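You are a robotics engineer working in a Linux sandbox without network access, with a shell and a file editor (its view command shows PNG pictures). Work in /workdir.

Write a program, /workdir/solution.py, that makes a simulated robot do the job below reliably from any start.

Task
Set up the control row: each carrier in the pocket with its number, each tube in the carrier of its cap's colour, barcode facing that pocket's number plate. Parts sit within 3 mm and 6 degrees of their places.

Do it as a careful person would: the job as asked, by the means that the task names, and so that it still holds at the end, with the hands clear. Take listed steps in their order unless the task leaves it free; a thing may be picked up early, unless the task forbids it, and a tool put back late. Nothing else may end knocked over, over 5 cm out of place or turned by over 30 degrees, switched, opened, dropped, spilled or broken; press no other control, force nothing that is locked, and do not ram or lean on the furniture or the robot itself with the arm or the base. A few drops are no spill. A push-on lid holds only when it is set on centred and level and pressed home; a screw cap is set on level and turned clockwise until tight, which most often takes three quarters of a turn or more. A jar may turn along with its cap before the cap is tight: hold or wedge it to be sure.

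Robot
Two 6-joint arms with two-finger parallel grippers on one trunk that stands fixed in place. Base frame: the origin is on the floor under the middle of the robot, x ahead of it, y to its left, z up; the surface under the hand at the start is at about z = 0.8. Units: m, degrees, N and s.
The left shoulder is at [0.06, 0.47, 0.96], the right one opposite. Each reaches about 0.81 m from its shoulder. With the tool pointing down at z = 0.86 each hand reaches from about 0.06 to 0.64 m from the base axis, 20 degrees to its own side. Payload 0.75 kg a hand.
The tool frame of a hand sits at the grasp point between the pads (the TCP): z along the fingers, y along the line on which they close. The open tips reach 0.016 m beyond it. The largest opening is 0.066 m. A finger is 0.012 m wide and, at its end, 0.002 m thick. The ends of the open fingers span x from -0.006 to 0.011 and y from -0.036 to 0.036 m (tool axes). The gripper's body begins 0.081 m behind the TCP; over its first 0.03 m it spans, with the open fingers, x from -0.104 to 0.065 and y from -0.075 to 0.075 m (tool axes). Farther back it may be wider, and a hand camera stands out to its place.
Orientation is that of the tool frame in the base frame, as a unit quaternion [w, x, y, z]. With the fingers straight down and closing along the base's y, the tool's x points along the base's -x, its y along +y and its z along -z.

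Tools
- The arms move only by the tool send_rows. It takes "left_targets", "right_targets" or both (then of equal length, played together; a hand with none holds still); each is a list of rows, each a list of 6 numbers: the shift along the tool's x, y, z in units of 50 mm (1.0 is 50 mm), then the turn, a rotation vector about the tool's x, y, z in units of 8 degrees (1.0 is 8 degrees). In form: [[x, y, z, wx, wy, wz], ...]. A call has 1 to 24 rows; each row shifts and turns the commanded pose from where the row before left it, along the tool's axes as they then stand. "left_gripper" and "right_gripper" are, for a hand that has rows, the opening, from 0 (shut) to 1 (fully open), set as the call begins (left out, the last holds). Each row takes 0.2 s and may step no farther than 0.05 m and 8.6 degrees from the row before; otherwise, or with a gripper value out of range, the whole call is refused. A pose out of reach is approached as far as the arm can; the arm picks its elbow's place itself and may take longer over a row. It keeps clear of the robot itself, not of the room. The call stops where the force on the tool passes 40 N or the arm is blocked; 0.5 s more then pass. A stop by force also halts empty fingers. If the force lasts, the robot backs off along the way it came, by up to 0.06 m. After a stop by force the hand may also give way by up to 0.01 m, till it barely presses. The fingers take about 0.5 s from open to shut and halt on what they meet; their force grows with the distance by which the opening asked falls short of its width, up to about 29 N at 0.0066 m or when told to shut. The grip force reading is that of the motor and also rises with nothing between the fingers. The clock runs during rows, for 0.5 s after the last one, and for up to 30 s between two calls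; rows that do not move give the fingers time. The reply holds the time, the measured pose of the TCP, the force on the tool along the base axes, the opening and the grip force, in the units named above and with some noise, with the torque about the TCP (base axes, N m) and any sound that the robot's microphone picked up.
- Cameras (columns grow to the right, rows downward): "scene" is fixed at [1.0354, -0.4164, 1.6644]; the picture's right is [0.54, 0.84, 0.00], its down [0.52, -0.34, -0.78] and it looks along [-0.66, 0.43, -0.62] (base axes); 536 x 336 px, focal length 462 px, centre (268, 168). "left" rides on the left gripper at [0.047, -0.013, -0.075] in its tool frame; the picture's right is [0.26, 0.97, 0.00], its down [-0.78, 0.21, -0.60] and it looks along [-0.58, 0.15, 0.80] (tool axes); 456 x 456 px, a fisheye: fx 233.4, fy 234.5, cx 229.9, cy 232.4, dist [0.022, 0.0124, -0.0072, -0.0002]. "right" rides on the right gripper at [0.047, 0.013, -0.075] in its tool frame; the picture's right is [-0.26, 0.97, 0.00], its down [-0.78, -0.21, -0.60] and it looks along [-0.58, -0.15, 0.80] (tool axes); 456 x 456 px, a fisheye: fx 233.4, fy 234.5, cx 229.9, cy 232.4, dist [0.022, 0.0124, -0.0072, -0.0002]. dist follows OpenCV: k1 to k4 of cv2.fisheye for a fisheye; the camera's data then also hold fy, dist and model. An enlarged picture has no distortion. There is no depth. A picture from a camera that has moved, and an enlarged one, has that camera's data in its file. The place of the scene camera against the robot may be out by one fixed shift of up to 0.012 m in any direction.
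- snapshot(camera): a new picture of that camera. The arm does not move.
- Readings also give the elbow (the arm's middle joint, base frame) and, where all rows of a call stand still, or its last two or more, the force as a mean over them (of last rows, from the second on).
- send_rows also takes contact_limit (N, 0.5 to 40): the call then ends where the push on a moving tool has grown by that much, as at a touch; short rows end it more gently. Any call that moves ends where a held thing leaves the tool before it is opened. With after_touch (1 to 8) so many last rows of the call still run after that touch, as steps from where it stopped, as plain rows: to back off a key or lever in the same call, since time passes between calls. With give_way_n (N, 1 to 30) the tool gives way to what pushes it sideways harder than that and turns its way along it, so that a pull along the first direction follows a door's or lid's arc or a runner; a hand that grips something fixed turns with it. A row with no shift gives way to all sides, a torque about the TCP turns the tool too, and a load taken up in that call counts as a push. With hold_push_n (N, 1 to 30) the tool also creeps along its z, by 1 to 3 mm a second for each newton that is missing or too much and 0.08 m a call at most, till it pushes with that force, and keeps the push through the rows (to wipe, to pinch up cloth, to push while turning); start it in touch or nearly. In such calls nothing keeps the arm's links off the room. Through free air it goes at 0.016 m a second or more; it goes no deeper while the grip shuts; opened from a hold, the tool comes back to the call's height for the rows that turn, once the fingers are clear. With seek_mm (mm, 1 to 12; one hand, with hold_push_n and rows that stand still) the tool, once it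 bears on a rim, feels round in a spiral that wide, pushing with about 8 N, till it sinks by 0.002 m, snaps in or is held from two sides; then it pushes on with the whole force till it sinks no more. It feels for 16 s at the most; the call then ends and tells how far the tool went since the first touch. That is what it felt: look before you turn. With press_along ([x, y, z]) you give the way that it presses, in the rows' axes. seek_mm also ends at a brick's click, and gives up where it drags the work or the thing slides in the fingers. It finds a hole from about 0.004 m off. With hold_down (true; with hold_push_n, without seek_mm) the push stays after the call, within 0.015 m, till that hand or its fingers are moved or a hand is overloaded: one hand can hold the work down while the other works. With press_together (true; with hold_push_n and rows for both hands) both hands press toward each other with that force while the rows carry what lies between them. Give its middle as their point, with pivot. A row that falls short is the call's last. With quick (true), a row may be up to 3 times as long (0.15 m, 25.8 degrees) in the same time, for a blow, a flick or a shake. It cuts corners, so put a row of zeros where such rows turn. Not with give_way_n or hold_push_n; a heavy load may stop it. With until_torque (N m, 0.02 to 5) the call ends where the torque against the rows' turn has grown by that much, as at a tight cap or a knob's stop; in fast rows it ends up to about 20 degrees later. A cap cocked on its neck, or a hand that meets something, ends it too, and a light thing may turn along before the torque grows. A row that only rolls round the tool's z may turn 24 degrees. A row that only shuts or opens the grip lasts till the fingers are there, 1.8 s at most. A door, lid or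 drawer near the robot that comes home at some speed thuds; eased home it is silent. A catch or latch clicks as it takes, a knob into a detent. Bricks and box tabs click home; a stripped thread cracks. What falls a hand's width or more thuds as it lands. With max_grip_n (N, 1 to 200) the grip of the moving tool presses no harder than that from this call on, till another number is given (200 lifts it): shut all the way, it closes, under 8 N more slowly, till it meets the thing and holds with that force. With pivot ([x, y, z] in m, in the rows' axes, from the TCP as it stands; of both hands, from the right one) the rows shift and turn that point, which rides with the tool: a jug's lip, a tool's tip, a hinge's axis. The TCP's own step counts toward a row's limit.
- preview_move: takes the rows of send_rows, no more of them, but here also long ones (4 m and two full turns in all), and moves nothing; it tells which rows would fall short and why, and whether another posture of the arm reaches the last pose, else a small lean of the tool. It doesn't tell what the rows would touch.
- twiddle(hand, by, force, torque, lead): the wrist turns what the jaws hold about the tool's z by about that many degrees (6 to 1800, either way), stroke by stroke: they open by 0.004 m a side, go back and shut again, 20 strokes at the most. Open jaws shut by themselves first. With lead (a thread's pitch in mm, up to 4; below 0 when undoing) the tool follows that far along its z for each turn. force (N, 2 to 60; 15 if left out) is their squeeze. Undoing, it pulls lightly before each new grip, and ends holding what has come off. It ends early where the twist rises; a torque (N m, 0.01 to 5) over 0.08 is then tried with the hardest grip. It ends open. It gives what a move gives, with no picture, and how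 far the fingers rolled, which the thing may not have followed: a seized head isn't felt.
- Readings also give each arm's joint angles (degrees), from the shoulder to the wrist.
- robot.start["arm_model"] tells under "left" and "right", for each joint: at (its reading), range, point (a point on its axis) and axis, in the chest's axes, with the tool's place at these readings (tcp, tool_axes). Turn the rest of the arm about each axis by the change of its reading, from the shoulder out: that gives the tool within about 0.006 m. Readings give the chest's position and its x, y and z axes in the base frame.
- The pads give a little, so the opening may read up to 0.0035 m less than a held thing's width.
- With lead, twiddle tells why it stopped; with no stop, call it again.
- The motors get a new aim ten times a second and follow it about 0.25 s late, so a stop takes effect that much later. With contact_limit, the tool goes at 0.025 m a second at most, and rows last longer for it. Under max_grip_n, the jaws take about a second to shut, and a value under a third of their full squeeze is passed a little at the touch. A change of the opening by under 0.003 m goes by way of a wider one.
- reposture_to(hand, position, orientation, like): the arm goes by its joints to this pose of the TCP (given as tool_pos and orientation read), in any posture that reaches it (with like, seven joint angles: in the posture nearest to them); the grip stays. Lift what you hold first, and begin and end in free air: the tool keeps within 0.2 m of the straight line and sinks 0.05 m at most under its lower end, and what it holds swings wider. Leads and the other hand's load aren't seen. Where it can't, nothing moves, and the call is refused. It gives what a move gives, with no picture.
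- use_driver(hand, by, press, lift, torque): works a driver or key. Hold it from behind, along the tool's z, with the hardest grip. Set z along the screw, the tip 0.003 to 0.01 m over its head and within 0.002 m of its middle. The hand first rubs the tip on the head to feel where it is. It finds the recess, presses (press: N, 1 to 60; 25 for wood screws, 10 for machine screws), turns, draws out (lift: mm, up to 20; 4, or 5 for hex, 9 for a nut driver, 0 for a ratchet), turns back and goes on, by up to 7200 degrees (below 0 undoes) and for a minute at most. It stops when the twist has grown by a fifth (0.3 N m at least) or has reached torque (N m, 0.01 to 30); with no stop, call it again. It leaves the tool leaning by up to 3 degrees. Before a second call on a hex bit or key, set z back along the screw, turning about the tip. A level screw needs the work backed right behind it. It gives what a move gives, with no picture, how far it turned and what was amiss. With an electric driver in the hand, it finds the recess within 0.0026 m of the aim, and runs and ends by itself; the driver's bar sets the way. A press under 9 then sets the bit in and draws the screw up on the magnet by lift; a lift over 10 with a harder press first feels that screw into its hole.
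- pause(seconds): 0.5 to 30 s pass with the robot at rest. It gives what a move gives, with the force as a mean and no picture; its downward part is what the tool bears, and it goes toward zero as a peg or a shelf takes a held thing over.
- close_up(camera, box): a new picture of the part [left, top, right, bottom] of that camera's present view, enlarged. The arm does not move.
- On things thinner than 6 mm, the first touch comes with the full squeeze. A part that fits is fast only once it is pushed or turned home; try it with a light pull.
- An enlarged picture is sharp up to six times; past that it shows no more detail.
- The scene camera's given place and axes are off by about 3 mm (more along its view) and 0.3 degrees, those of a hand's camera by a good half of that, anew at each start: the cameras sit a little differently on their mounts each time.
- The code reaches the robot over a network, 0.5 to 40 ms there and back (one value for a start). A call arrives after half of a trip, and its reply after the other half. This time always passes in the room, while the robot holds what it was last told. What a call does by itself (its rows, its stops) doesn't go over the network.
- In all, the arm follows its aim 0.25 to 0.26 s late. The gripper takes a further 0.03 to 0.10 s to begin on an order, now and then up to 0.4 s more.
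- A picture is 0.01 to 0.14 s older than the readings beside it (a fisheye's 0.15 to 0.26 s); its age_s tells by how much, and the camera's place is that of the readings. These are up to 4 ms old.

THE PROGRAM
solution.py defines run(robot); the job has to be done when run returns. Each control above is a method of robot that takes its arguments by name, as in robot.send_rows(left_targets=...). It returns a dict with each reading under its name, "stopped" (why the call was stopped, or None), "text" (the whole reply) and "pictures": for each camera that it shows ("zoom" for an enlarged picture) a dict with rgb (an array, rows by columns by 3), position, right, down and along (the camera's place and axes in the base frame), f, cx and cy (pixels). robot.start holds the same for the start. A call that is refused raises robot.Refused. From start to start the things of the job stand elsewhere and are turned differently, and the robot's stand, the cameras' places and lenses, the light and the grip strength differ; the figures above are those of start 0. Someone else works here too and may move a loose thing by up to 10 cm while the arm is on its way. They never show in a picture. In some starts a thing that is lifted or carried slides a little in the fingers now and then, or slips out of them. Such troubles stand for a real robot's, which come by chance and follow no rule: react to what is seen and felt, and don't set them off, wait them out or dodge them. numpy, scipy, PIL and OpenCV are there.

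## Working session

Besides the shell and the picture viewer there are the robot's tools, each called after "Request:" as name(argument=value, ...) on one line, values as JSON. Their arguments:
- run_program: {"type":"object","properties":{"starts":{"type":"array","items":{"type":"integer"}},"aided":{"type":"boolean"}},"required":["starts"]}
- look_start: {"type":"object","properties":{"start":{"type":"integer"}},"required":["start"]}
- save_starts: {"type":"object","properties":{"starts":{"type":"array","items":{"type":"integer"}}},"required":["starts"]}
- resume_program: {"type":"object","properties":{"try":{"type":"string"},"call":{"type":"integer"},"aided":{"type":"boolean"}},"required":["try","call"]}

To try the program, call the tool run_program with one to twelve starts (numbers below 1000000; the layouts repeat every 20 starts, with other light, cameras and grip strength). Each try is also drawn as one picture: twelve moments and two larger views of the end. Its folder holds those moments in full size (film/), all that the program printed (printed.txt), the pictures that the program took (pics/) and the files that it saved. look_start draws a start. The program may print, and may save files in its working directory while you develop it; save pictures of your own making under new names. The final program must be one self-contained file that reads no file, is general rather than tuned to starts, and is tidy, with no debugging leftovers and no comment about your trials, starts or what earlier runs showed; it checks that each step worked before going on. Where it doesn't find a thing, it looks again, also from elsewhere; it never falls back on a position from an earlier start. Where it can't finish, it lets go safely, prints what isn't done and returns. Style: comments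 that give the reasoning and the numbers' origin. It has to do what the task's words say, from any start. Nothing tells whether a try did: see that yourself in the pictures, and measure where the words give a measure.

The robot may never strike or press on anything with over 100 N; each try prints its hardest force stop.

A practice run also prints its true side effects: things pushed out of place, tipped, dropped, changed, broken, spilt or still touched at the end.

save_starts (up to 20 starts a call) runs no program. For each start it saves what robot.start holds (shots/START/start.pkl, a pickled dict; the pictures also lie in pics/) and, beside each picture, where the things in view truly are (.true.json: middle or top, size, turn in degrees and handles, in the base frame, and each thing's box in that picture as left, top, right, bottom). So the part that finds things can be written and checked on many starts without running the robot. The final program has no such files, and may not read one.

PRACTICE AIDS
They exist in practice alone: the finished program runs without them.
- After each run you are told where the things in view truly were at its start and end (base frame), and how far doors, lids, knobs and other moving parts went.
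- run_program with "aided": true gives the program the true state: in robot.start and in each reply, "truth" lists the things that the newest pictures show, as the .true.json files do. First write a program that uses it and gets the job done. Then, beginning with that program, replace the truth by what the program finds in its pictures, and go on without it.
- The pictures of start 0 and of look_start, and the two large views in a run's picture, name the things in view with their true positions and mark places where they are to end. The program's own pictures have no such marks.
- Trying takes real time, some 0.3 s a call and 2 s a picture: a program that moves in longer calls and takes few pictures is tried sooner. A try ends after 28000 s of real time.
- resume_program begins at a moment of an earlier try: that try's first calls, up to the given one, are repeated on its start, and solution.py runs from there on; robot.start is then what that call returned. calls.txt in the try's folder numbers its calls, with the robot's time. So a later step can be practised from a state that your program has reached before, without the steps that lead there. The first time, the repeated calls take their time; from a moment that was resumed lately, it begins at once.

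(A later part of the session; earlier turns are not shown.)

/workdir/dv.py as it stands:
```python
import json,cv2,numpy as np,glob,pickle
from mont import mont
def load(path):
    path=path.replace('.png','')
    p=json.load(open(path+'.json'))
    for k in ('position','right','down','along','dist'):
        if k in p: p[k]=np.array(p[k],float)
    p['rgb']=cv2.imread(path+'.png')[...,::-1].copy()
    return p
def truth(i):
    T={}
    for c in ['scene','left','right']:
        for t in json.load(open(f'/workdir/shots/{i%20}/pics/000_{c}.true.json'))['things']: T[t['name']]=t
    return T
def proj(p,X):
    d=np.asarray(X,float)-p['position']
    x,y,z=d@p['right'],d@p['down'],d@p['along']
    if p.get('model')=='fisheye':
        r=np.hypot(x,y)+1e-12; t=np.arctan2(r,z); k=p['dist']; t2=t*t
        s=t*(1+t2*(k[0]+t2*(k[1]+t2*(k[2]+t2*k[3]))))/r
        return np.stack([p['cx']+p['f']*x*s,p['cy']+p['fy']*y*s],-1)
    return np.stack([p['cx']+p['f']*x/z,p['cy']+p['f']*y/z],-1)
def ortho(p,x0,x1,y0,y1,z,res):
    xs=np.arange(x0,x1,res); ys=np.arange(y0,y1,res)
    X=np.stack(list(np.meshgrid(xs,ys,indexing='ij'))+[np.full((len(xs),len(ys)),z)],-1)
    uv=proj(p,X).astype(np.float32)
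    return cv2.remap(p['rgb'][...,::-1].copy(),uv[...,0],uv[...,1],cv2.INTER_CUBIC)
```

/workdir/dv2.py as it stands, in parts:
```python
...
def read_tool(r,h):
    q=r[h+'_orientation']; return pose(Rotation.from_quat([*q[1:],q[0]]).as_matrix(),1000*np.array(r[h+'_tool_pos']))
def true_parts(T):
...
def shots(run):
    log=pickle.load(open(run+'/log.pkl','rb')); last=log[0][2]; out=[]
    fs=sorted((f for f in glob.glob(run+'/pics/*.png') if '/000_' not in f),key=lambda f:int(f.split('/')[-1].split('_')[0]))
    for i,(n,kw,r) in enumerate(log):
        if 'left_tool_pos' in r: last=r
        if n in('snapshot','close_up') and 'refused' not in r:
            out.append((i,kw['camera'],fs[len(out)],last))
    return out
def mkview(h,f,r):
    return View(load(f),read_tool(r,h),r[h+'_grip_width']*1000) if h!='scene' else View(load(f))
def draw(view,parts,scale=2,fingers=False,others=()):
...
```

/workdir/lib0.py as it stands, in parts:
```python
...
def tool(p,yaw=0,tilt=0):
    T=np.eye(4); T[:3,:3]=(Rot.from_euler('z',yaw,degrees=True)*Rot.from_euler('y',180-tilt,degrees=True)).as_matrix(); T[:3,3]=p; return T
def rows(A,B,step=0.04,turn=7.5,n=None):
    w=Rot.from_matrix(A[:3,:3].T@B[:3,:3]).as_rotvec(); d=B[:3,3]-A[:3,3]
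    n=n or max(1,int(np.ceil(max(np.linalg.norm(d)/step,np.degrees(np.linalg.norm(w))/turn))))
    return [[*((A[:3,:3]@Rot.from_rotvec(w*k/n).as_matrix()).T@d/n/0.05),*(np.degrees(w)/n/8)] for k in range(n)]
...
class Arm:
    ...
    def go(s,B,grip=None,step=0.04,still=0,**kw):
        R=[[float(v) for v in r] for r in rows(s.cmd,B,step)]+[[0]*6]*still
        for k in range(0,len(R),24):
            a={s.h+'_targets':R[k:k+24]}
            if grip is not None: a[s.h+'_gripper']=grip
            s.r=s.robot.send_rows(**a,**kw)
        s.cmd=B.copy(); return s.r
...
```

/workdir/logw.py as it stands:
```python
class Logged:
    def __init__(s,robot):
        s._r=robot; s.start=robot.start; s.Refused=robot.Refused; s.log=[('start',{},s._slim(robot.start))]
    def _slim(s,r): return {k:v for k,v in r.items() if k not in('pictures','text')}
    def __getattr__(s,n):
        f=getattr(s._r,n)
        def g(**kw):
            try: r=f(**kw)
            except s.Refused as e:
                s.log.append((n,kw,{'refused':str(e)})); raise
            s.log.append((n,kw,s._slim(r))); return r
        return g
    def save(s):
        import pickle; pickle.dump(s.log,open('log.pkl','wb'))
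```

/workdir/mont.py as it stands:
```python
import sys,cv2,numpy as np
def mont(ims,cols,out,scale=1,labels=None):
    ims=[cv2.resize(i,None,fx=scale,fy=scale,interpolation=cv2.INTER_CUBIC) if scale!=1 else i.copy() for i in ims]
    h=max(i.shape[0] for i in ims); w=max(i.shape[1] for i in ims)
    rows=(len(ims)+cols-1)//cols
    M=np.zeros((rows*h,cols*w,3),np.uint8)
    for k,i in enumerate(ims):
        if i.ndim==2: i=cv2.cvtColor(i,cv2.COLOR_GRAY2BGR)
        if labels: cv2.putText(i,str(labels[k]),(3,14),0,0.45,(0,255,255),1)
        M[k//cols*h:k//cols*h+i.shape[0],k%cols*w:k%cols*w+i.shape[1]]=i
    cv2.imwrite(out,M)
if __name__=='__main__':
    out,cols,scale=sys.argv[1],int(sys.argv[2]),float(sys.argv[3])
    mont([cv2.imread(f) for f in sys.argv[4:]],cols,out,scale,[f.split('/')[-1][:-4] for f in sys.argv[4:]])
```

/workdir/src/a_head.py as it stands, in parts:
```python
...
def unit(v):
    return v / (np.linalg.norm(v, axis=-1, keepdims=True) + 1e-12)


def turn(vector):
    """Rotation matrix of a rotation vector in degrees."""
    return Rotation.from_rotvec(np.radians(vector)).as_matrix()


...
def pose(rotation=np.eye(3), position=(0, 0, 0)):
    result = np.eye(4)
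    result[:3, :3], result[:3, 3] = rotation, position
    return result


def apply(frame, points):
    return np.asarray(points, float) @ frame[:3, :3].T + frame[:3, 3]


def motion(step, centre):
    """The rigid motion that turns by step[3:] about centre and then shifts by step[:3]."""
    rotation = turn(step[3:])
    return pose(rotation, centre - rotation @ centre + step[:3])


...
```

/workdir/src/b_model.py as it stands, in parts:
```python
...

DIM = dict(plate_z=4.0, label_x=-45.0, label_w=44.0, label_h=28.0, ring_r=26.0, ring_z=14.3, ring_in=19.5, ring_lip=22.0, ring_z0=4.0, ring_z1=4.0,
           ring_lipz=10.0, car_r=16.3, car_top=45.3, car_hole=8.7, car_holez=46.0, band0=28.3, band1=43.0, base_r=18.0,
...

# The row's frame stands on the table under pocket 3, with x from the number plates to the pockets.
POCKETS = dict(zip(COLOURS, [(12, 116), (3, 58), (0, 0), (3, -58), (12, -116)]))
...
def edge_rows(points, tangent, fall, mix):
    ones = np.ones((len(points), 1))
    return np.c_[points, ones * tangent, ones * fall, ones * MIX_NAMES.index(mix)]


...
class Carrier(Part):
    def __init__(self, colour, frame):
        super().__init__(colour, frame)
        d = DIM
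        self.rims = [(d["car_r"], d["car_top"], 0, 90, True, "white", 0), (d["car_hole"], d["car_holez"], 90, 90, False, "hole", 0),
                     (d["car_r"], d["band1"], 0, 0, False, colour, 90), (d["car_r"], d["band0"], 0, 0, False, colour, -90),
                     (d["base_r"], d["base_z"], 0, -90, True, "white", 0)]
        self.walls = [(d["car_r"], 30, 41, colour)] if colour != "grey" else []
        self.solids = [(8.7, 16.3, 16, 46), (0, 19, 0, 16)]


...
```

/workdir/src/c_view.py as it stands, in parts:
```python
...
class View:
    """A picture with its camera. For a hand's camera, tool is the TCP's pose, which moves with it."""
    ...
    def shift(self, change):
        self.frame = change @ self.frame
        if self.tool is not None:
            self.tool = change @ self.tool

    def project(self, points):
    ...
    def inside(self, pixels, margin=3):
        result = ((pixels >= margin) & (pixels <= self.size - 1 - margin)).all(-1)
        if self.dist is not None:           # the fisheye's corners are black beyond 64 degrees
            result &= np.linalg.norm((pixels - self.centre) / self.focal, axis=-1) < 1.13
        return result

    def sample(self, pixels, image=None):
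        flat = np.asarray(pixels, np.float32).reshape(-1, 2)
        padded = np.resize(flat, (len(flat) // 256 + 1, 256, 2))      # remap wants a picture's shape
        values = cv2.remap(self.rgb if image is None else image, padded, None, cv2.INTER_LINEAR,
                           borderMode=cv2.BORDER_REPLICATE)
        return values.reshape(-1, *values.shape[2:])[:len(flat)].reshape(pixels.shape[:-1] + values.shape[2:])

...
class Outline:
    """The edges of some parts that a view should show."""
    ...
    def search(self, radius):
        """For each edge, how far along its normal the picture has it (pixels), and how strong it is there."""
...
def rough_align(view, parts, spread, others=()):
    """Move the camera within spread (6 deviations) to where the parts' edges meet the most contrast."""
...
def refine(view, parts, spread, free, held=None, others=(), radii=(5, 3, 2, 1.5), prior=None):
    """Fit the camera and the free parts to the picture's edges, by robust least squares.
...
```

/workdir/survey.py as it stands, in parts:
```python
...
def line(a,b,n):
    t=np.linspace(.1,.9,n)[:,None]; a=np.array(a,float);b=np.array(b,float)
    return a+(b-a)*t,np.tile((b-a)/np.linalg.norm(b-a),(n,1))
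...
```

```bash
cd /workdir; python3 - <<'E'
import re
s=open('src/b_model.py').read()
i=s.index('DIM = dict('); j=s.index('# The row')
s=s[:i]+'''DIM = dict(plate_z=4.6, label_x=-44.0, label_w=43.7, label_h=27.7, ring_r=25.9, ring_z=14.0, ring_in=19.55, ring_lip=20.8, ring_z0=4.4, ring_z1=4.3,
           ring_lipz=11.4, car_r=16.27, car_top=45.4, car_hole=8.85, car_holez=45.7, band0=28.15, band1=42.7, base_r=18.0,
           cap_r=8.05, cap0=65.1, cap1=78.7, sleeve_r=12.4, sleeve_in=7.95, sleeve_z=30.6, rack_x=-150.0, rack_y=-120.0, base_z=0.5, glass_r=6.5)

'''+s[j:]
s=s.replace('''colour, -90),
                     (d["base_r"], d["base_z"], 0, -90, True, "white", 0)]''','colour, -90)]')
open('src/b_model.py','w').write(s)
E
cat > /tmp/b.py <<'E'
exec(open('/workdir/dv2.py').read())
L=pickle.load(open('/tmp/loc.pkl','rb'))
def chain(m,q):
    T=np.eye(4); P=[];A=[]
    for j in (0,1,3,4,5,6):
        p=np.array(m['point'][j])*1000+[0,0,960]; a=unit(np.array(m['axis'][j])); P.append(apply(T,p)); A.append(T[:3,:3]@a)
        T=T@motion(np.r_[0,0,0,a*(q[j]-m['at'][j])],p)
    tcp=T@pose(np.array(m['tool_axes']).T,np.array(m['tcp'])*1000+[0,0,960]); P=np.array(P);A=np.array(A)
    return tcp,np.c_[np.radians(np.cross(A,tcp[:3,3]-P)),A].T,P,A
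out=[]
for s in (9,6,11):
  log=pickle.load(open(f'runs/006_start{s}/log.pkl','rb'))
  for h in('left','right'):
    m=log[0][2]['arm_model'][h]; rows=[]
    for s_,i,h_,t0,t1,C,sup,r,f in L:
        if s_!=s or h_!=h: continue
        v=mkview(h,f,r); v.shift(t1@np.linalg.inv(t0)); P=true_parts(truth(s)); refine(v,P,np.array([10,10,10,5,5,5.]),{p:(.5,.5,.01,.01) for p in P if isinstance(p,(Carrier,Tube))},radii=(2,1.5))
        tcp,J,Pj,A=chain(m,r[h+'_joint angles']); e=gap(t0,v.tool)
        tau=J.T@np.r_[r[h+'_force'],np.array(r[h+'_wrist_torque'])*1000*np.pi/180]/(np.pi/180)/1000
        rows.append((J,e,t0,tau,Pj,A,r[h+'_joint angles'],gap(t0,tcp)))
    out.append((s,h,rows))
    W=np.array([1,1,1,4,4,4.])
    y=np.concatenate([r[1]*W for r in rows])
    def he(r): R=r[2][:3,:3]; return np.block([[R,np.zeros((3,3))],[np.zeros((3,3)),R]])
    def grav(r): return np.array([np.cross(r[2][:3,3]-60*r[2][:3,2]-p,-UP)@a/1000 for p,a in zip(r[4],r[5])])
    for name,F in(('he',lambda r:he(r)),('q+he',lambda r:np.c_[r[0],he(r)[:,:3]]),('q+he+tau',lambda r:np.c_[r[0],he(r)[:,:3],r[0]*np.tanh(r[3]/np.array([.5,1,.5,.1,.1,.03]))]),('q+he+g',lambda r:np.c_[r[0],he(r)[:,:3],r[0]*grav(r)])):
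        X=np.vstack([F(r)*W[:,None] for r in rows]); b=np.linalg.solve(X.T@X+.02*np.eye(X.shape[1]),X.T@y); res=(y-X@b).reshape(-1,6)/W
        print(s,h[0],name,'rms',res.std(0),b if name!='he' else '')
print(np.abs([r[7] for r in rows]).max(0))
pickle.dump(out,open('/tmp/err.pkl','wb'))
E
python3 /tmp/b.py
```

```text
9 l he rms [1.17 1.42 1.52 0.68 0.69 0.81] 
9 l q+he rms [0.53 0.27 0.49 0.11 0.13 0.06] [-0.95 -0.22  0.14  2.88 -0.1  -2.22 -2.07  0.3   1.85]
9 l q+he+tau rms [0.54 0.23 0.48 0.11 0.13 0.05] [-0.96 -0.23  0.16  2.89 -0.12 -2.22 -2.12  0.27  1.86  0.02 -0.01  0.    0.05  0.01  0.01]
9 l q+he+g rms [0.53 0.27 0.41 0.12 0.13 0.07] [-0.96 -0.6   0.02  2.85 -0.09 -2.22 -2.25  0.12  2.3   0.    0.48  0.67  1.58 -0.65 -0.01]
9 r he rms [0.39 0.39 0.37 0.09 0.08 0.06] 
9 r q+he rms [0.32 0.27 0.36 0.1  0.08 0.06] [-0.01 -0.01 -0.09  0.12 -0.15  0.48 -1.3  -0.44  1.58]
9 r q+he+tau rms [0.3  0.26 0.36 0.09 0.08 0.06] [-0.02 -0.02 -0.07  0.12 -0.16  0.47 -1.37 -0.4   1.56 -0.02 -0.01 -0.01  0.01  0.02  0.03]
9 r q+he+g rms [0.33 0.24 0.32 0.1  0.08 0.06] [-0.02  0.2   0.23  0.13 -0.18  0.47 -1.15 -0.45  1.24  0.   -0.27 -1.18 -0.46  0.94 -0.  ]
6 l he rms [2.29 2.35 2.13 1.26 0.33 0.75] 
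6 l q+he rms [0.62 0.84 0.56 0.14 0.18 0.06] [-1.34  0.04  0.17  2.65  0.64 -0.82  0.21  0.55 -3.09]
6 l q+he+tau rms [0.65 0.82 0.57 0.13 0.16 0.06] [-1.33  0.08  0.14  2.64  0.66 -0.82  0.26  0.64 -3.07 -0.01 -0.02 -0.04 -0.04  0.02 -0.03]
6 l q+he+g rms [0.56 0.85 0.47 0.13 0.14 0.09] [-1.33  0.19 -0.95  2.72  0.65 -0.83  0.18  0.72 -3.07  0.   -0.31  3.44 -2.83 -1.28  0.02]
6 r he rms [0.41 1.18 0.98 0.37 0.27 0.24] 
6 r q+he rms [0.36 0.3  0.45 0.1  0.09 0.05] [-0.37 -0.11  0.7   1.04 -0.8   3.11 -1.96 -0.55 -0.22]
6 r q+he+tau rms [0.33 0.33 0.4  0.09 0.08 0.04] [-0.35 -0.09  0.68  1.03 -0.78  3.13 -1.91 -0.64 -0.11  0.01 -0.05  0.01  0.    0.01 -0.07]
6 r q+he+g rms [0.33 0.27 0.43 0.07 0.07 0.04] [-0.35 -0.36  0.52  1.06 -0.79  3.14 -1.95 -0.68 -0.14  0.    0.48  0.6  -3.05 -0.48 -0.02]
11 l he rms [1.14 0.6  1.15 0.14 0.58 0.22] 
11 l q+he rms [0.51 0.57 0.73 0.11 0.12 0.09] [-0.    0.64 -0.29 -0.65  0.74 -2.49  0.   -1.63 -3.03]
11 l q+he+tau rms [0.51 0.55 0.6  0.12 0.11 0.08] [ 0.01  0.75 -0.41 -0.66  0.79 -2.46  0.23 -1.45 -3.19 -0.01 -0.03 -0.06 -0.    0.02 -0.07]
11 l q+he+g rms [0.53 0.59 0.66 0.11 0.12 0.09] [ 0.01  0.86 -0.9  -0.65  0.79 -2.47 -0.03 -1.5  -2.98  0.   -0.42  1.83 -0.02 -1.15 -0.01]
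11 r he rms [2.32 1.32 1.55 0.18 0.89 0.33] 
11 r q+he rms [0.56 0.76 0.91 0.13 0.11 0.07] [-0.21  0.75 -0.76 -0.61  1.81  1.62 -3.29 -2.    1.04]
11 r q+he+tau rms [0.52 0.77 0.68 0.13 0.11 0.06] [-0.23  0.81 -0.73 -0.61  1.75  1.6  -3.49 -1.88  1.18 -0.07 -0.09 -0.11 -0.02  0.2   0.03]
11 r q+he+g rms [0.44 0.81 0.4  0.16 0.1  0.07] [-0.16  1.36 -2.28 -0.64  1.91  1.69 -3.35 -2.44  1.16  0.   -1.19  4.54  0.11 -1.96  0.03]
[0.42 0.44 0.58 0.09 0.12 0.16]
```

```bash
cd /workdir
cat > /tmp/c.py <<'E'
exec(open('/workdir/dv2.py').read())
from scipy.optimize import least_squares
F=dict(zt=16.,xa=-4.,xb=7.,y0=1.,k=.1,ka=.25,kb=.27,t0=2.,kt=.42)
def lines(F,w):
    rows=[]
    for s in(-1,1):
        d=np.linspace(2,36,14)[:,None]; yi=w/2+F['y0']; yo=w/2+F['t0']
        a=np.array([-F['ka'],s*F['k'],-1]); rows.append(edge_rows(np.array([F['xa'],s*yi,F['zt']])+d*a,unit(a),[-1,0,0],'dark'))
        a=np.array([F['kb'],s*F['kt'],-1]); rows.append(edge_rows(np.array([F['xb'],s*yo,F['zt']])+d*a,unit(a),[0,s,0],'dark'))
        rows.append(edge_rows(np.linspace([F['xa']+2,s*yi,F['zt']],[F['xb']-2,s*yi,F['zt']],6),[1,0,0],[0,0,1],'dark'))
    return np.vstack(rows)
class J(Part):
    def local_edges(s,eye): return lines(F,s.w)
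HE={(9,'left'):[-2.07,.3,1.85],(9,'right'):[-1.3,-.44,1.58],(6,'left'):[.21,.55,-3.09],(6,'right'):[-1.96,-.55,-.22],(11,'left'):[0,-1.63,-3.03],(11,'right'):[-3.29,-2,1.04]}
K=list(HE); keys=list(F); x=np.r_[[F[k] for k in keys],-np.array([HE[k] for k in K]).ravel()]; x0=x.copy()
V=[(K.index((s,h)),mkview(h,f,r)) for s in(9,6,11) for i,h,f,r in shots(f'runs/006_start{s}')]
for n,v in V: v.t=v.tool; v.tool=None
for rad in(10,7,4,2,1.5):
    F.update(zip(keys,x)); M=[]
    for n,v in V:
        j=J(None,v.t@pose(position=x[len(keys)+3*n:][:3])); j.w=v.opening; o=Outline(v,[j]); off,st=o.search(rad)
        if len(off)==68: M.append((n,v,o.pixels+o.normal*off[:,None],o.normal,st>15))
    def res(x):
        G=dict(zip(keys,x))
        return np.concatenate([((v.project(apply(v.t,lines(G,v.opening)[:,:3]+x[len(keys)+3*n:][:3]))-m)*nn).sum(1)[ok] for n,v,m,nn,ok in M]+[(x-x0)*.3])
    r=least_squares(res,x,loss='soft_l1',f_scale=rad/6,max_nfev=10); x=r.x
    print(np.median(abs(r.fun)),len(M),{k:round(float(a),3) for k,a in zip(keys,x)})
print(np.c_[x[len(keys):].reshape(-1,3),x0[len(keys):].reshape(-1,3)])
F.update(zip(keys,x)); ims=[]
for n,v in [V[k] for k in(0,3,22,59)]:
    j=J(None,v.t@pose(position=x[len(keys)+3*n:][:3])); j.w=v.opening; ims.append(draw(v,[j])[280:680])
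mont(ims,2,'v/a.png')
E
python3 /tmp/c.py
```

```text
0.7265068907866238 108 {'zt': 14.947, 'xa': -2.294, 'xb': 7.654, 'y0': -0.138, 'k': 0.122, 'ka': 0.386, 'kb': 0.204, 't0': 1.674, 'kt': 0.461}
0.527525074577107 108 {'zt': 15.404, 'xa': -2.351, 'xb': 7.367, 'y0': -0.001, 'k': 0.112, 'ka': 0.384, 'kb': 0.206, 't0': 2.64, 'kt': 0.414}
0.46598250614522363 108 {'zt': 15.475, 'xa': -2.391, 'xb': 7.357, 'y0': 0.057, 'k': 0.104, 'ka': 0.371, 'kb': 0.203, 't0': 2.479, 'kt': 0.424}
0.43599502914752924 108 {'zt': 15.489, 'xa': -2.37, 'xb': 7.408, 'y0': 0.077, 'k': 0.099, 'ka': 0.36, 'kb': 0.202, 't0': 2.353, 'kt': 0.429}
0.4246948807402001 108 {'zt': 15.453, 'xa': -2.342, 'xb': 7.431, 'y0': 0.068, 'k': 0.098, 'ka': 0.359, 'kb': 0.201, 't0': 2.333, 'kt': 0.431}
[[ 2.81  0.33 -1.74  2.07 -0.3  -1.85]
 [ 2.45  0.32 -1.31  1.3   0.44 -1.58]
 [ 0.73  0.15  2.56 -0.21 -0.55  3.09]
 [ 2.76 -0.33 -0.13  1.96  0.55  0.22]
 [-1.01  2.24  2.6  -0.    1.63  3.03]
 [ 2.23  1.73 -0.69  3.29  2.   -1.04]]
```

View /workdir/v/a.png

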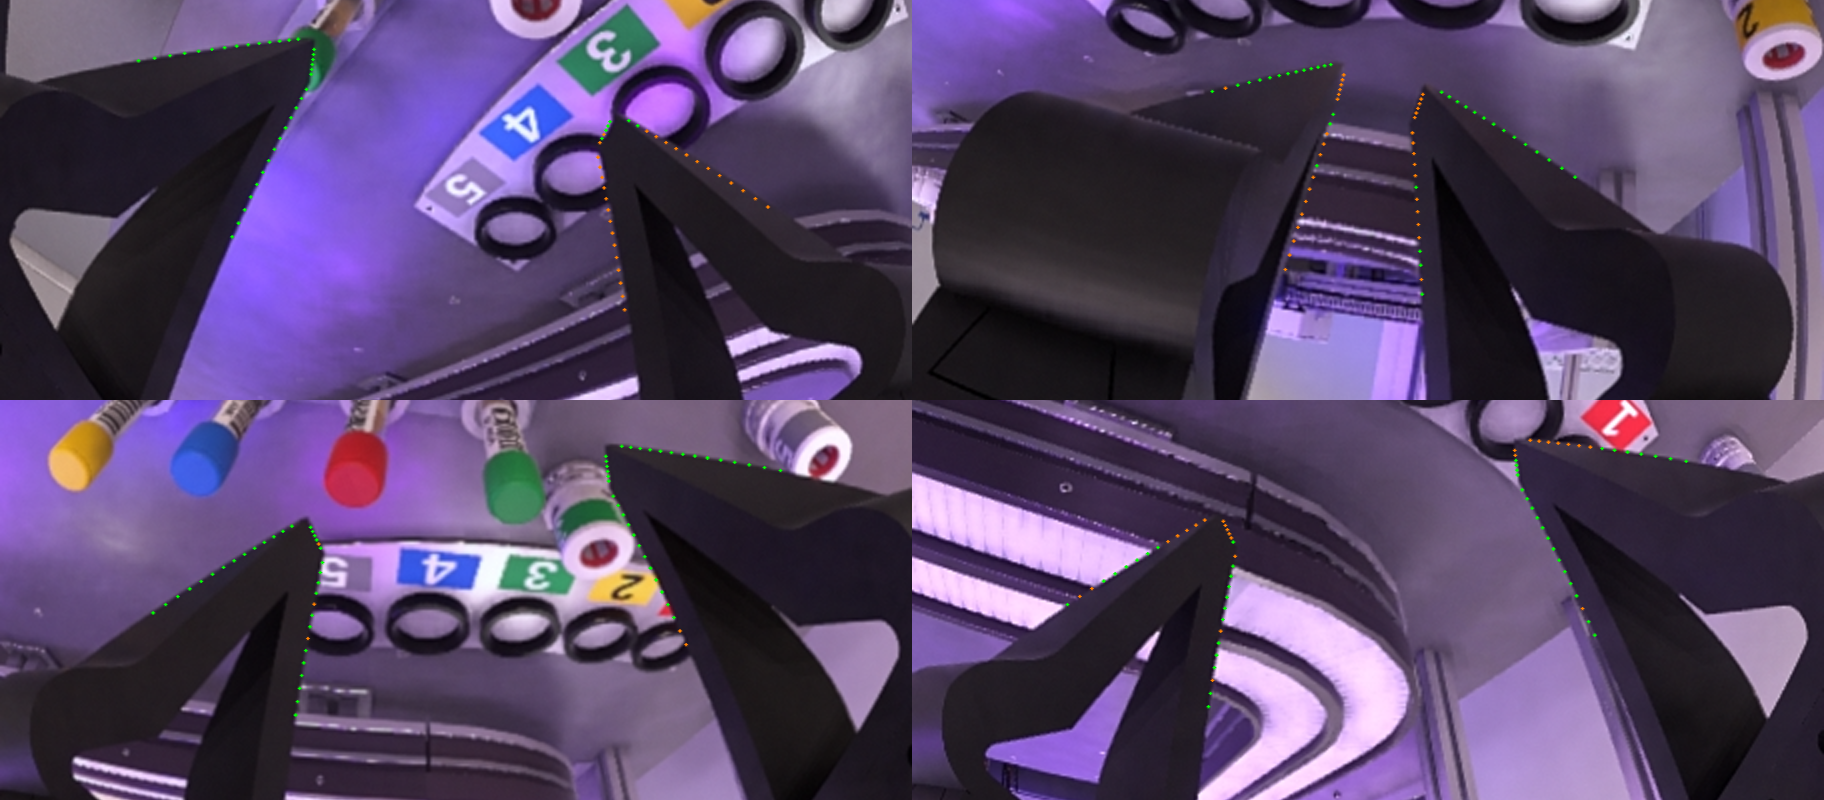

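```bash
cd /workdir; cat >> dv2.py <<'E'
def chain0(m,q):
    T=np.eye(4); P=[];A=[]
    for j in (0,1,3,4,5,6):
        p=np.array(m['point'][j])*1000+[0,0,960]; a=unit(np.array(m['axis'][j])); P.append(apply(T,p)); A.append(T[:3,:3]@a)
        T=T@motion(np.r_[0,0,0,a*(q[j]-m['at'][j])],p)
    tcp=T@pose(np.array(m['tool_axes']).T,np.array(m['tcp'])*1000+[0,0,960]); P=np.array(P);A=np.array(A)
    return tcp,np.c_[np.radians(np.cross(A,tcp[:3,3]-P)),A].T,P,A
E
cat > /tmp/d.py <<'E'
exec(open('/workdir/dv2.py').read())
import matplotlib; matplotlib.use('Agg'); import matplotlib.pyplot as plt
fig,ax=plt.subplots(2,3,figsize=(16,9)); ax=ax.ravel()
for s in (9,6,11):
  log=pickle.load(open(f'runs/006_start{s}/log.pkl','rb'))
  for h in('left','right'):
    m=log[0][2]['arm_model'][h]; cmd=read_tool(log[0][2],h); D=[]
    for n,kw,r in log[1:]:
        if n!='send_rows' or h+'_targets' not in kw: continue
        for row in kw[h+'_targets']:
            if any(row): prev=cmd
            cmd=cmd@pose(turn(np.array(row[3:])*8),np.array(row[:3])*50)
        tcp,J,P,A=chain0(m,r[h+'_joint angles'])
        D.append(np.r_[np.linalg.solve(J,gap(prev,cmd)),np.linalg.solve(J,gap(read_tool(r,h),cmd))])
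    D=np.array(D)
    for j in range(6): ax[j].plot(np.clip(D[:,j],-6,6),D[:,6+j],'o' if h=='left' else 'x',label=f'{s}{h}'); ax[j].grid(True); ax[j].set_title(f'joint {j}: cmd-q vs last step')
ax[0].legend(); plt.tight_layout(); plt.savefig('v/a.png',dpi=80)
E
python3 /tmp/d.py
```

```text
Traceback (most recent call last):
  File "/tmp/d.py", line 2, in <module>
    import matplotlib; matplotlib.use('Agg'); import matplotlib.pyplot as plt
    ^^^^^^^^^^^^^^^^^
ModuleNotFoundError: No module named 'matplotlib'
```

View /workdir/v/a.png

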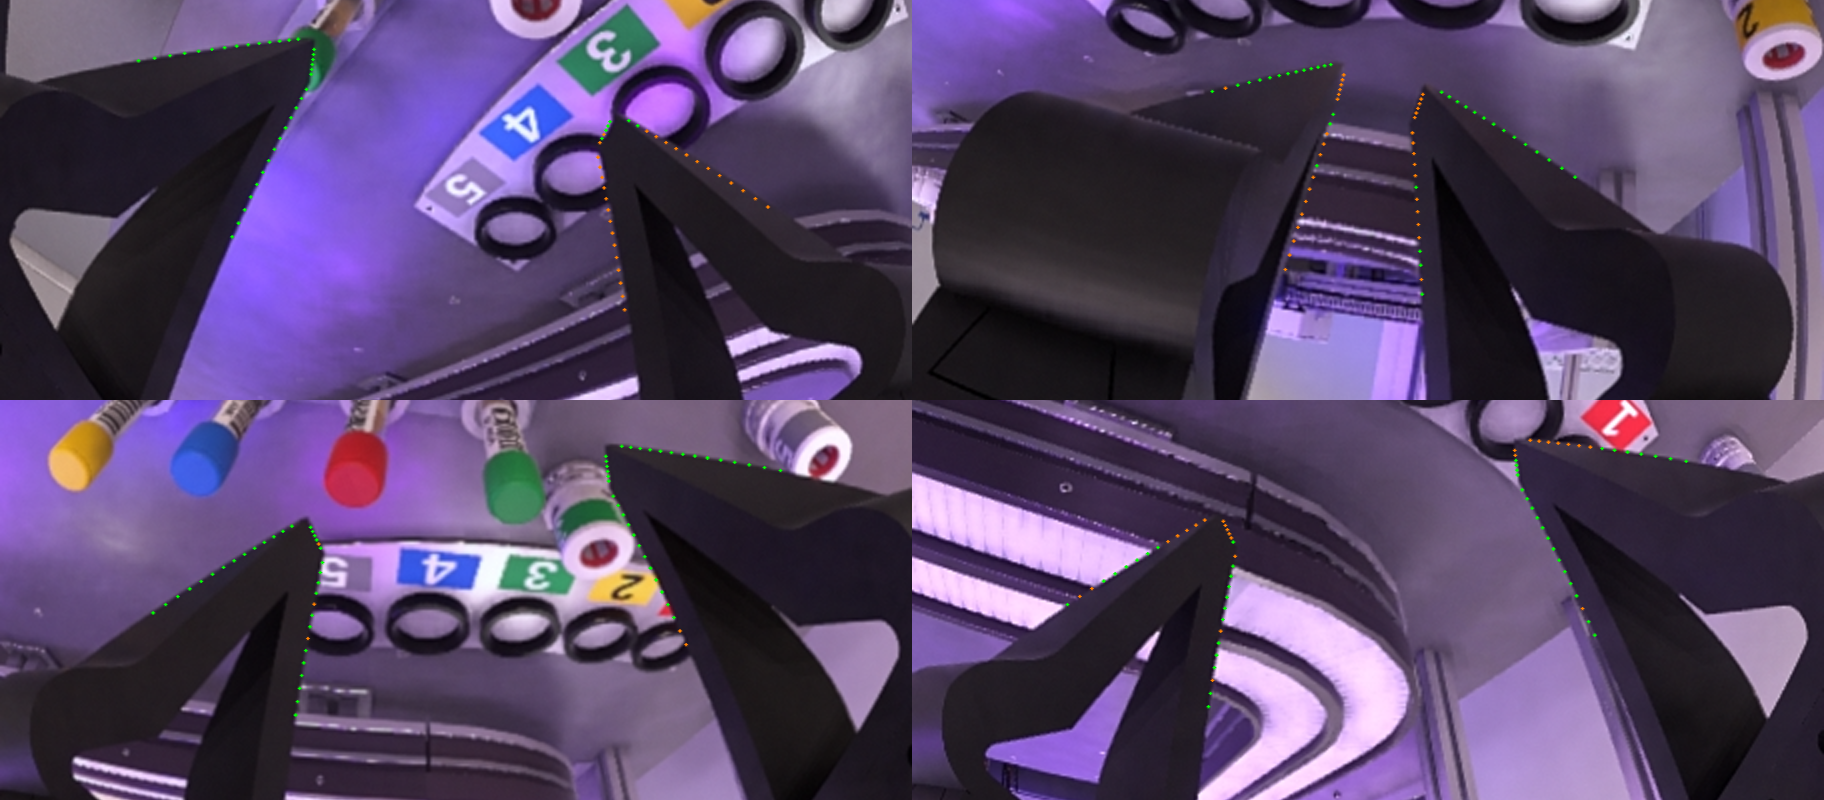

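```bash
cd /workdir; cat >> dv2.py <<'E'
def plot(series,title='',w=520,h=330):
    im=np.full((h,w,3),255,np.uint8); A=np.vstack([np.c_[s[0],s[1]] for s in series]); lo,hi=A.min(0),A.max(0)+1e-9
    f=lambda x,y:(int(45+(x-lo[0])/(hi[0]-lo[0])*(w-55)),int(h-20-(y-lo[1])/(hi[1]-lo[1])*(h-40)))
    for ax in(0,1):
        st=10**np.floor(np.log10((hi[ax]-lo[ax])/4)); st*=5 if (hi[ax]-lo[ax])/st>20 else 2 if (hi[ax]-lo[ax])/st>10 else 1
        for t in np.arange(np.ceil(lo[ax]/st)*st,hi[ax],st):
            a,b=(f(t,lo[1]),f(t,hi[1])) if ax==0 else (f(lo[0],t),f(hi[0],t)); cv2.line(im,a,b,(225,225,225)); cv2.putText(im,f'{t:.3g}' if abs(t)>1e-9 else '0',(a[0]-8,h-5) if ax==0 else (2,a[1]+4),0,.35,(0,0,0))
    for s,c in zip(series,[(0,0,255),(0,160,0),(255,0,0),(0,170,220),(200,0,200),(90,90,90)]*9):
        p=[f(x,y) for x,y in zip(s[0],s[1])]
        for a in p: cv2.circle(im,a,2,c,-1)
        if len(s)<3:
            for a,b in zip(p,p[1:]): cv2.line(im,a,b,c,1,cv2.LINE_AA)
    cv2.putText(im,title,(50,13),0,.45,(0,0,0)); return im
E
(cat src/a_head.py; sed -n '/^def chain0/,/return tcp/p' dv2.py; cat lib0.py logw.py) > solution.py; cat >> solution.py <<'E'
def run(robot):
    robot=Logged(robot)
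    try: go(robot)
    finally: robot.save()
def go(robot):
    for h,T in (('right',tool([0.5,-0.1,0.97],35,30)),('left',tool([0.35,0.2,0.97],-35,10))):
        a=Arm(robot,h); a.go(T,still=2); m=robot.start['arm_model'][h]
        J=chain0(m,a.r[h+'_joint angles'])[1]; out=[]
        for j,amp in enumerate((.08,.1,.15,.1,.1,.1)):
            q=0
            for sg in [1]*10+[-1]*20+[1]*10:
                q+=sg*amp; st=J[:,j]*q; B=T.copy(); B[:3,3]+=st[:3]/1000; B[:3,:3]=turn(st[3:])@T[:3,:3]
                a.go(B)
        a.go(tool([0.3,0.42 if h=='left' else -.42,1.05]))
E
```

```text
(no output)
```

Request:
run_program(starts=[2])

```text
start 2: the program ran to its end; ended at 366 s after 484 calls; force stops 0; side effects: none; picture: runs/007_start2/film.png
truly, at the start (base frame, m): red banded carrier middle [0.321, 0.108, 0.823], turned 48.0 degrees; yellow banded carrier middle [0.382, 0.274, 0.823], turned 130.0 degrees; green banded carrier middle [0.38, 0.195, 0.823], turned 97.0 degrees; blue banded carrier middle [0.512, 0.322, 0.823], turned -157.0 degrees; grey banded carrier middle [0.49, 0.259, 0.823], turned -99.0 degrees; red capped control tube middle [0.355, -0.028, 0.845], turned -40.0 degrees; yellow capped control tube middle [0.355, -0.116, 0.845], turned -125.0 degrees; green capped control tube middle [0.355, 0.016, 0.845], turned -80.0 degrees; blue capped control tube middle [0.355, -0.072, 0.845], turned -155.0 degrees
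truly, at the end (base frame, m): red banded carrier middle [0.321, 0.108, 0.823], turned 48.0 degrees; yellow banded carrier middle [0.382, 0.274, 0.823], turned 130.0 degrees; green banded carrier middle [0.38, 0.195, 0.823], turned 97.0 degrees; blue banded carrier middle [0.512, 0.322, 0.823], turned -157.0 degrees; grey banded carrier middle [0.49, 0.259, 0.823], turned -99.0 degrees; red capped control tube middle [0.355, -0.028, 0.845], turned -40.0 degrees; yellow capped control tube middle [0.355, -0.116, 0.845], turned -125.0 degrees; green capped control tube middle [0.355, 0.016, 0.845], turned -80.0 degrees; blue capped control tube middle [0.355, -0.072, 0.845], turned -155.0 degrees; flat-top tube carrier middle [0.609, -0.496, 0.913], turned -65.0 degrees; sample tube middle [0.66, -0.489, 0.946], turned -30.0 degrees; funnel-mouth tube carrier middle [0.66, -0.489, 0.913], turned -80.0 degrees; middle left drawer middle [0.428, -0.435, 0.626], slid to 0.0 (shut 0.0, open 0.36)
truly, parts that move: far left drawer slides from 0 (shut) to 360 (open) mm: 0 at the start, 0 to 0 on the way, 0 at the end; middle left drawer slides from 0 (shut) to 360 (open) mm: 0 at the start, 0 to 0 on the way, 0 at the end
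```

```bash
cd /workdir; cat > /tmp/d.py <<'E'
exec(open('/workdir/dv2.py').read())
log=pickle.load(open(sorted(glob.glob('runs/*/log.pkl'))[-1],'rb')); S=[[] for j in range(6)]
for h in('right','left'):
    m=log[0][2]['arm_model'][h]; cmd=read_tool(log[0][2],h); D=[]
    for n,kw,r in log[1:]:
        if n!='send_rows' or h+'_targets' not in kw: continue
        for row in kw[h+'_targets']: cmd=cmd@pose(turn(np.array(row[3:])*8),np.array(row[:3])*50)
        if not D: c0=cmd; J=chain0(m,r[h+'_joint angles'])[1]; print(J)
        D.append(np.r_[np.linalg.solve(J,gap(c0,cmd)),np.linalg.solve(J,gap(c0,read_tool(r,h)))])
    D=np.array(D)
    for j in range(6): S[j].append((D[j*40:j*40+41,j],D[j*40:j*40+41,6+j]))
mont([plot(S[j],f'joint {j} read vs cmd') for j in range(6)],3,'v/a.png')
E
python3 /tmp/d.py
```

```text
[[ -6.44   0.21  -3.05  -1.73  -2.17   0.  ]
 [  7.68   0.18  -2.65   1.94  -2.09   0.  ]
 [  0.   -10.02  -6.89  -0.17  -1.75   0.  ]
 [  0.    -0.66  -0.66   0.74  -0.66   0.41]
 [  0.     0.75   0.75   0.64   0.74   0.29]
 [  1.     0.     0.    -0.2   -0.07  -0.86]]
[[-4.72  0.19 -3.56 -2.16 -2.45 -0.  ]
 [-5.1  -0.18  3.39 -2.23  2.4   0.  ]
 [-0.   -6.95 -5.65 -0.09 -0.63 -0.  ]
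 [ 0.    0.69  0.69 -0.69  0.7  -0.15]
 [ 0.    0.72  0.72  0.66  0.72  0.1 ]
 [-1.    0.   -0.    0.28  0.03  0.98]]
```

View /workdir/v/a.png

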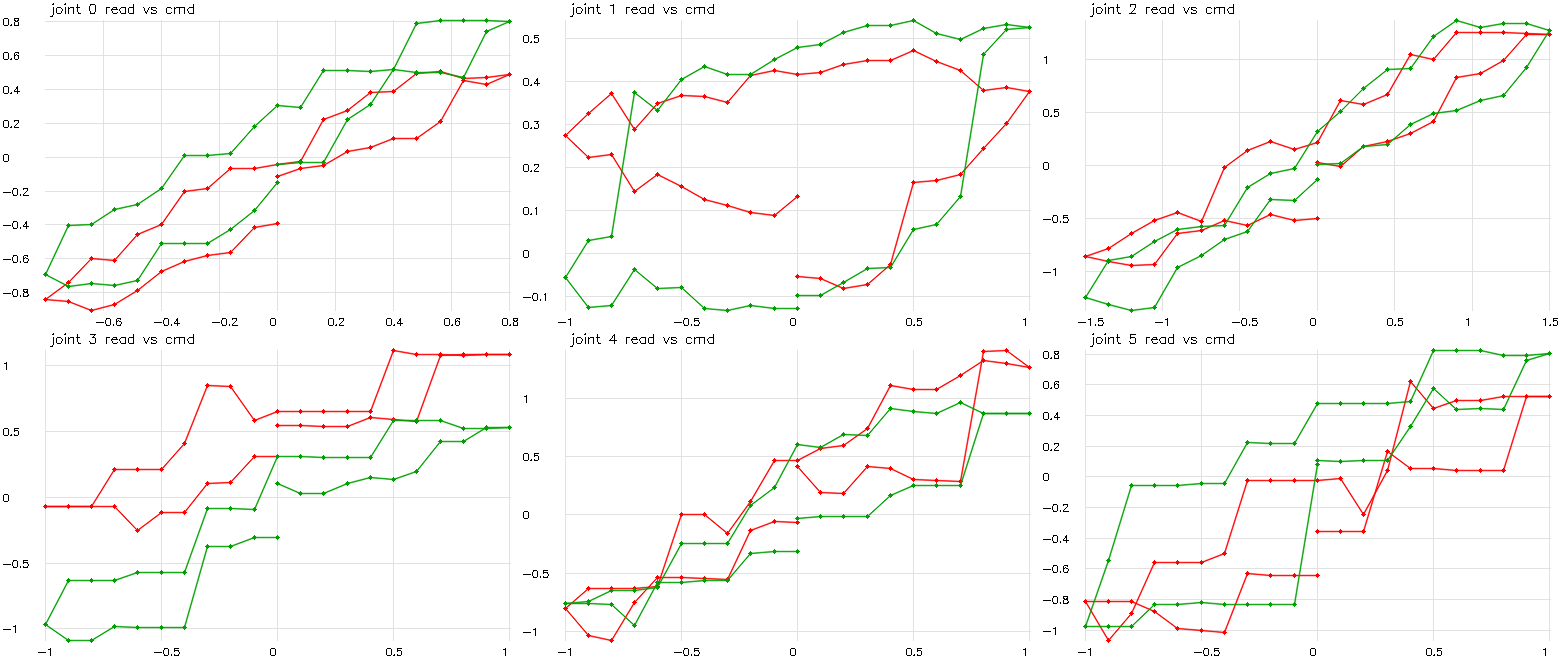

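```bash
cd /workdir
cat > /tmp/e.py <<'E'
exec(open('/workdir/dv2.py').read())
def ortho(v,o,z,x0,x1,y0,y1,res):
    X=np.stack(np.meshgrid(np.arange(x0,x1,res),np.arange(y0,y1,res),[z],indexing='ij'),-1)[:,:,0]+o
    uv=v.project(X); im=(v.sample(uv)*v.inside(uv,0)[...,None])[...,::-1].astype(np.uint8).copy()
    for x in range(x0,x1,50): cv2.line(im,(0,int((x-x0)/res)),(9999,int((x-x0)/res)),(0,255,255),1); cv2.putText(im,str(x),(2,int((x-x0)/res)-2),0,.35,(0,255,0))
    for y in range(y0,y1,100): cv2.line(im,(int((y-y0)/res),0),(int((y-y0)/res),9999),(0,255,255),1); cv2.putText(im,str(y),(int((y-y0)/res)+2,10),0,.35,(0,255,0))
    return im
ims=[]
for s,z in((5,0),(13,0),(5,100),(13,100),(9,0),(9,100)):
    v=View(load(f'runs/004_start{s}/pics/002_scene.png')); P=true_parts(truth(s)); sp=np.array([9,9,9,.3,.3,.3]); rough_align(v,P,sp); refine(v,P,sp,{})
    ims.append(ortho(v,P[2].foot,z,-300 if z==0 else -100,300 if z==0 else 400,-400,500,1.25))
mont([ims[k] for k in(0,1,4,5,2,3)],2,'v/a.png')
E
python3 /tmp/e.py
```

```text
(no output)
```

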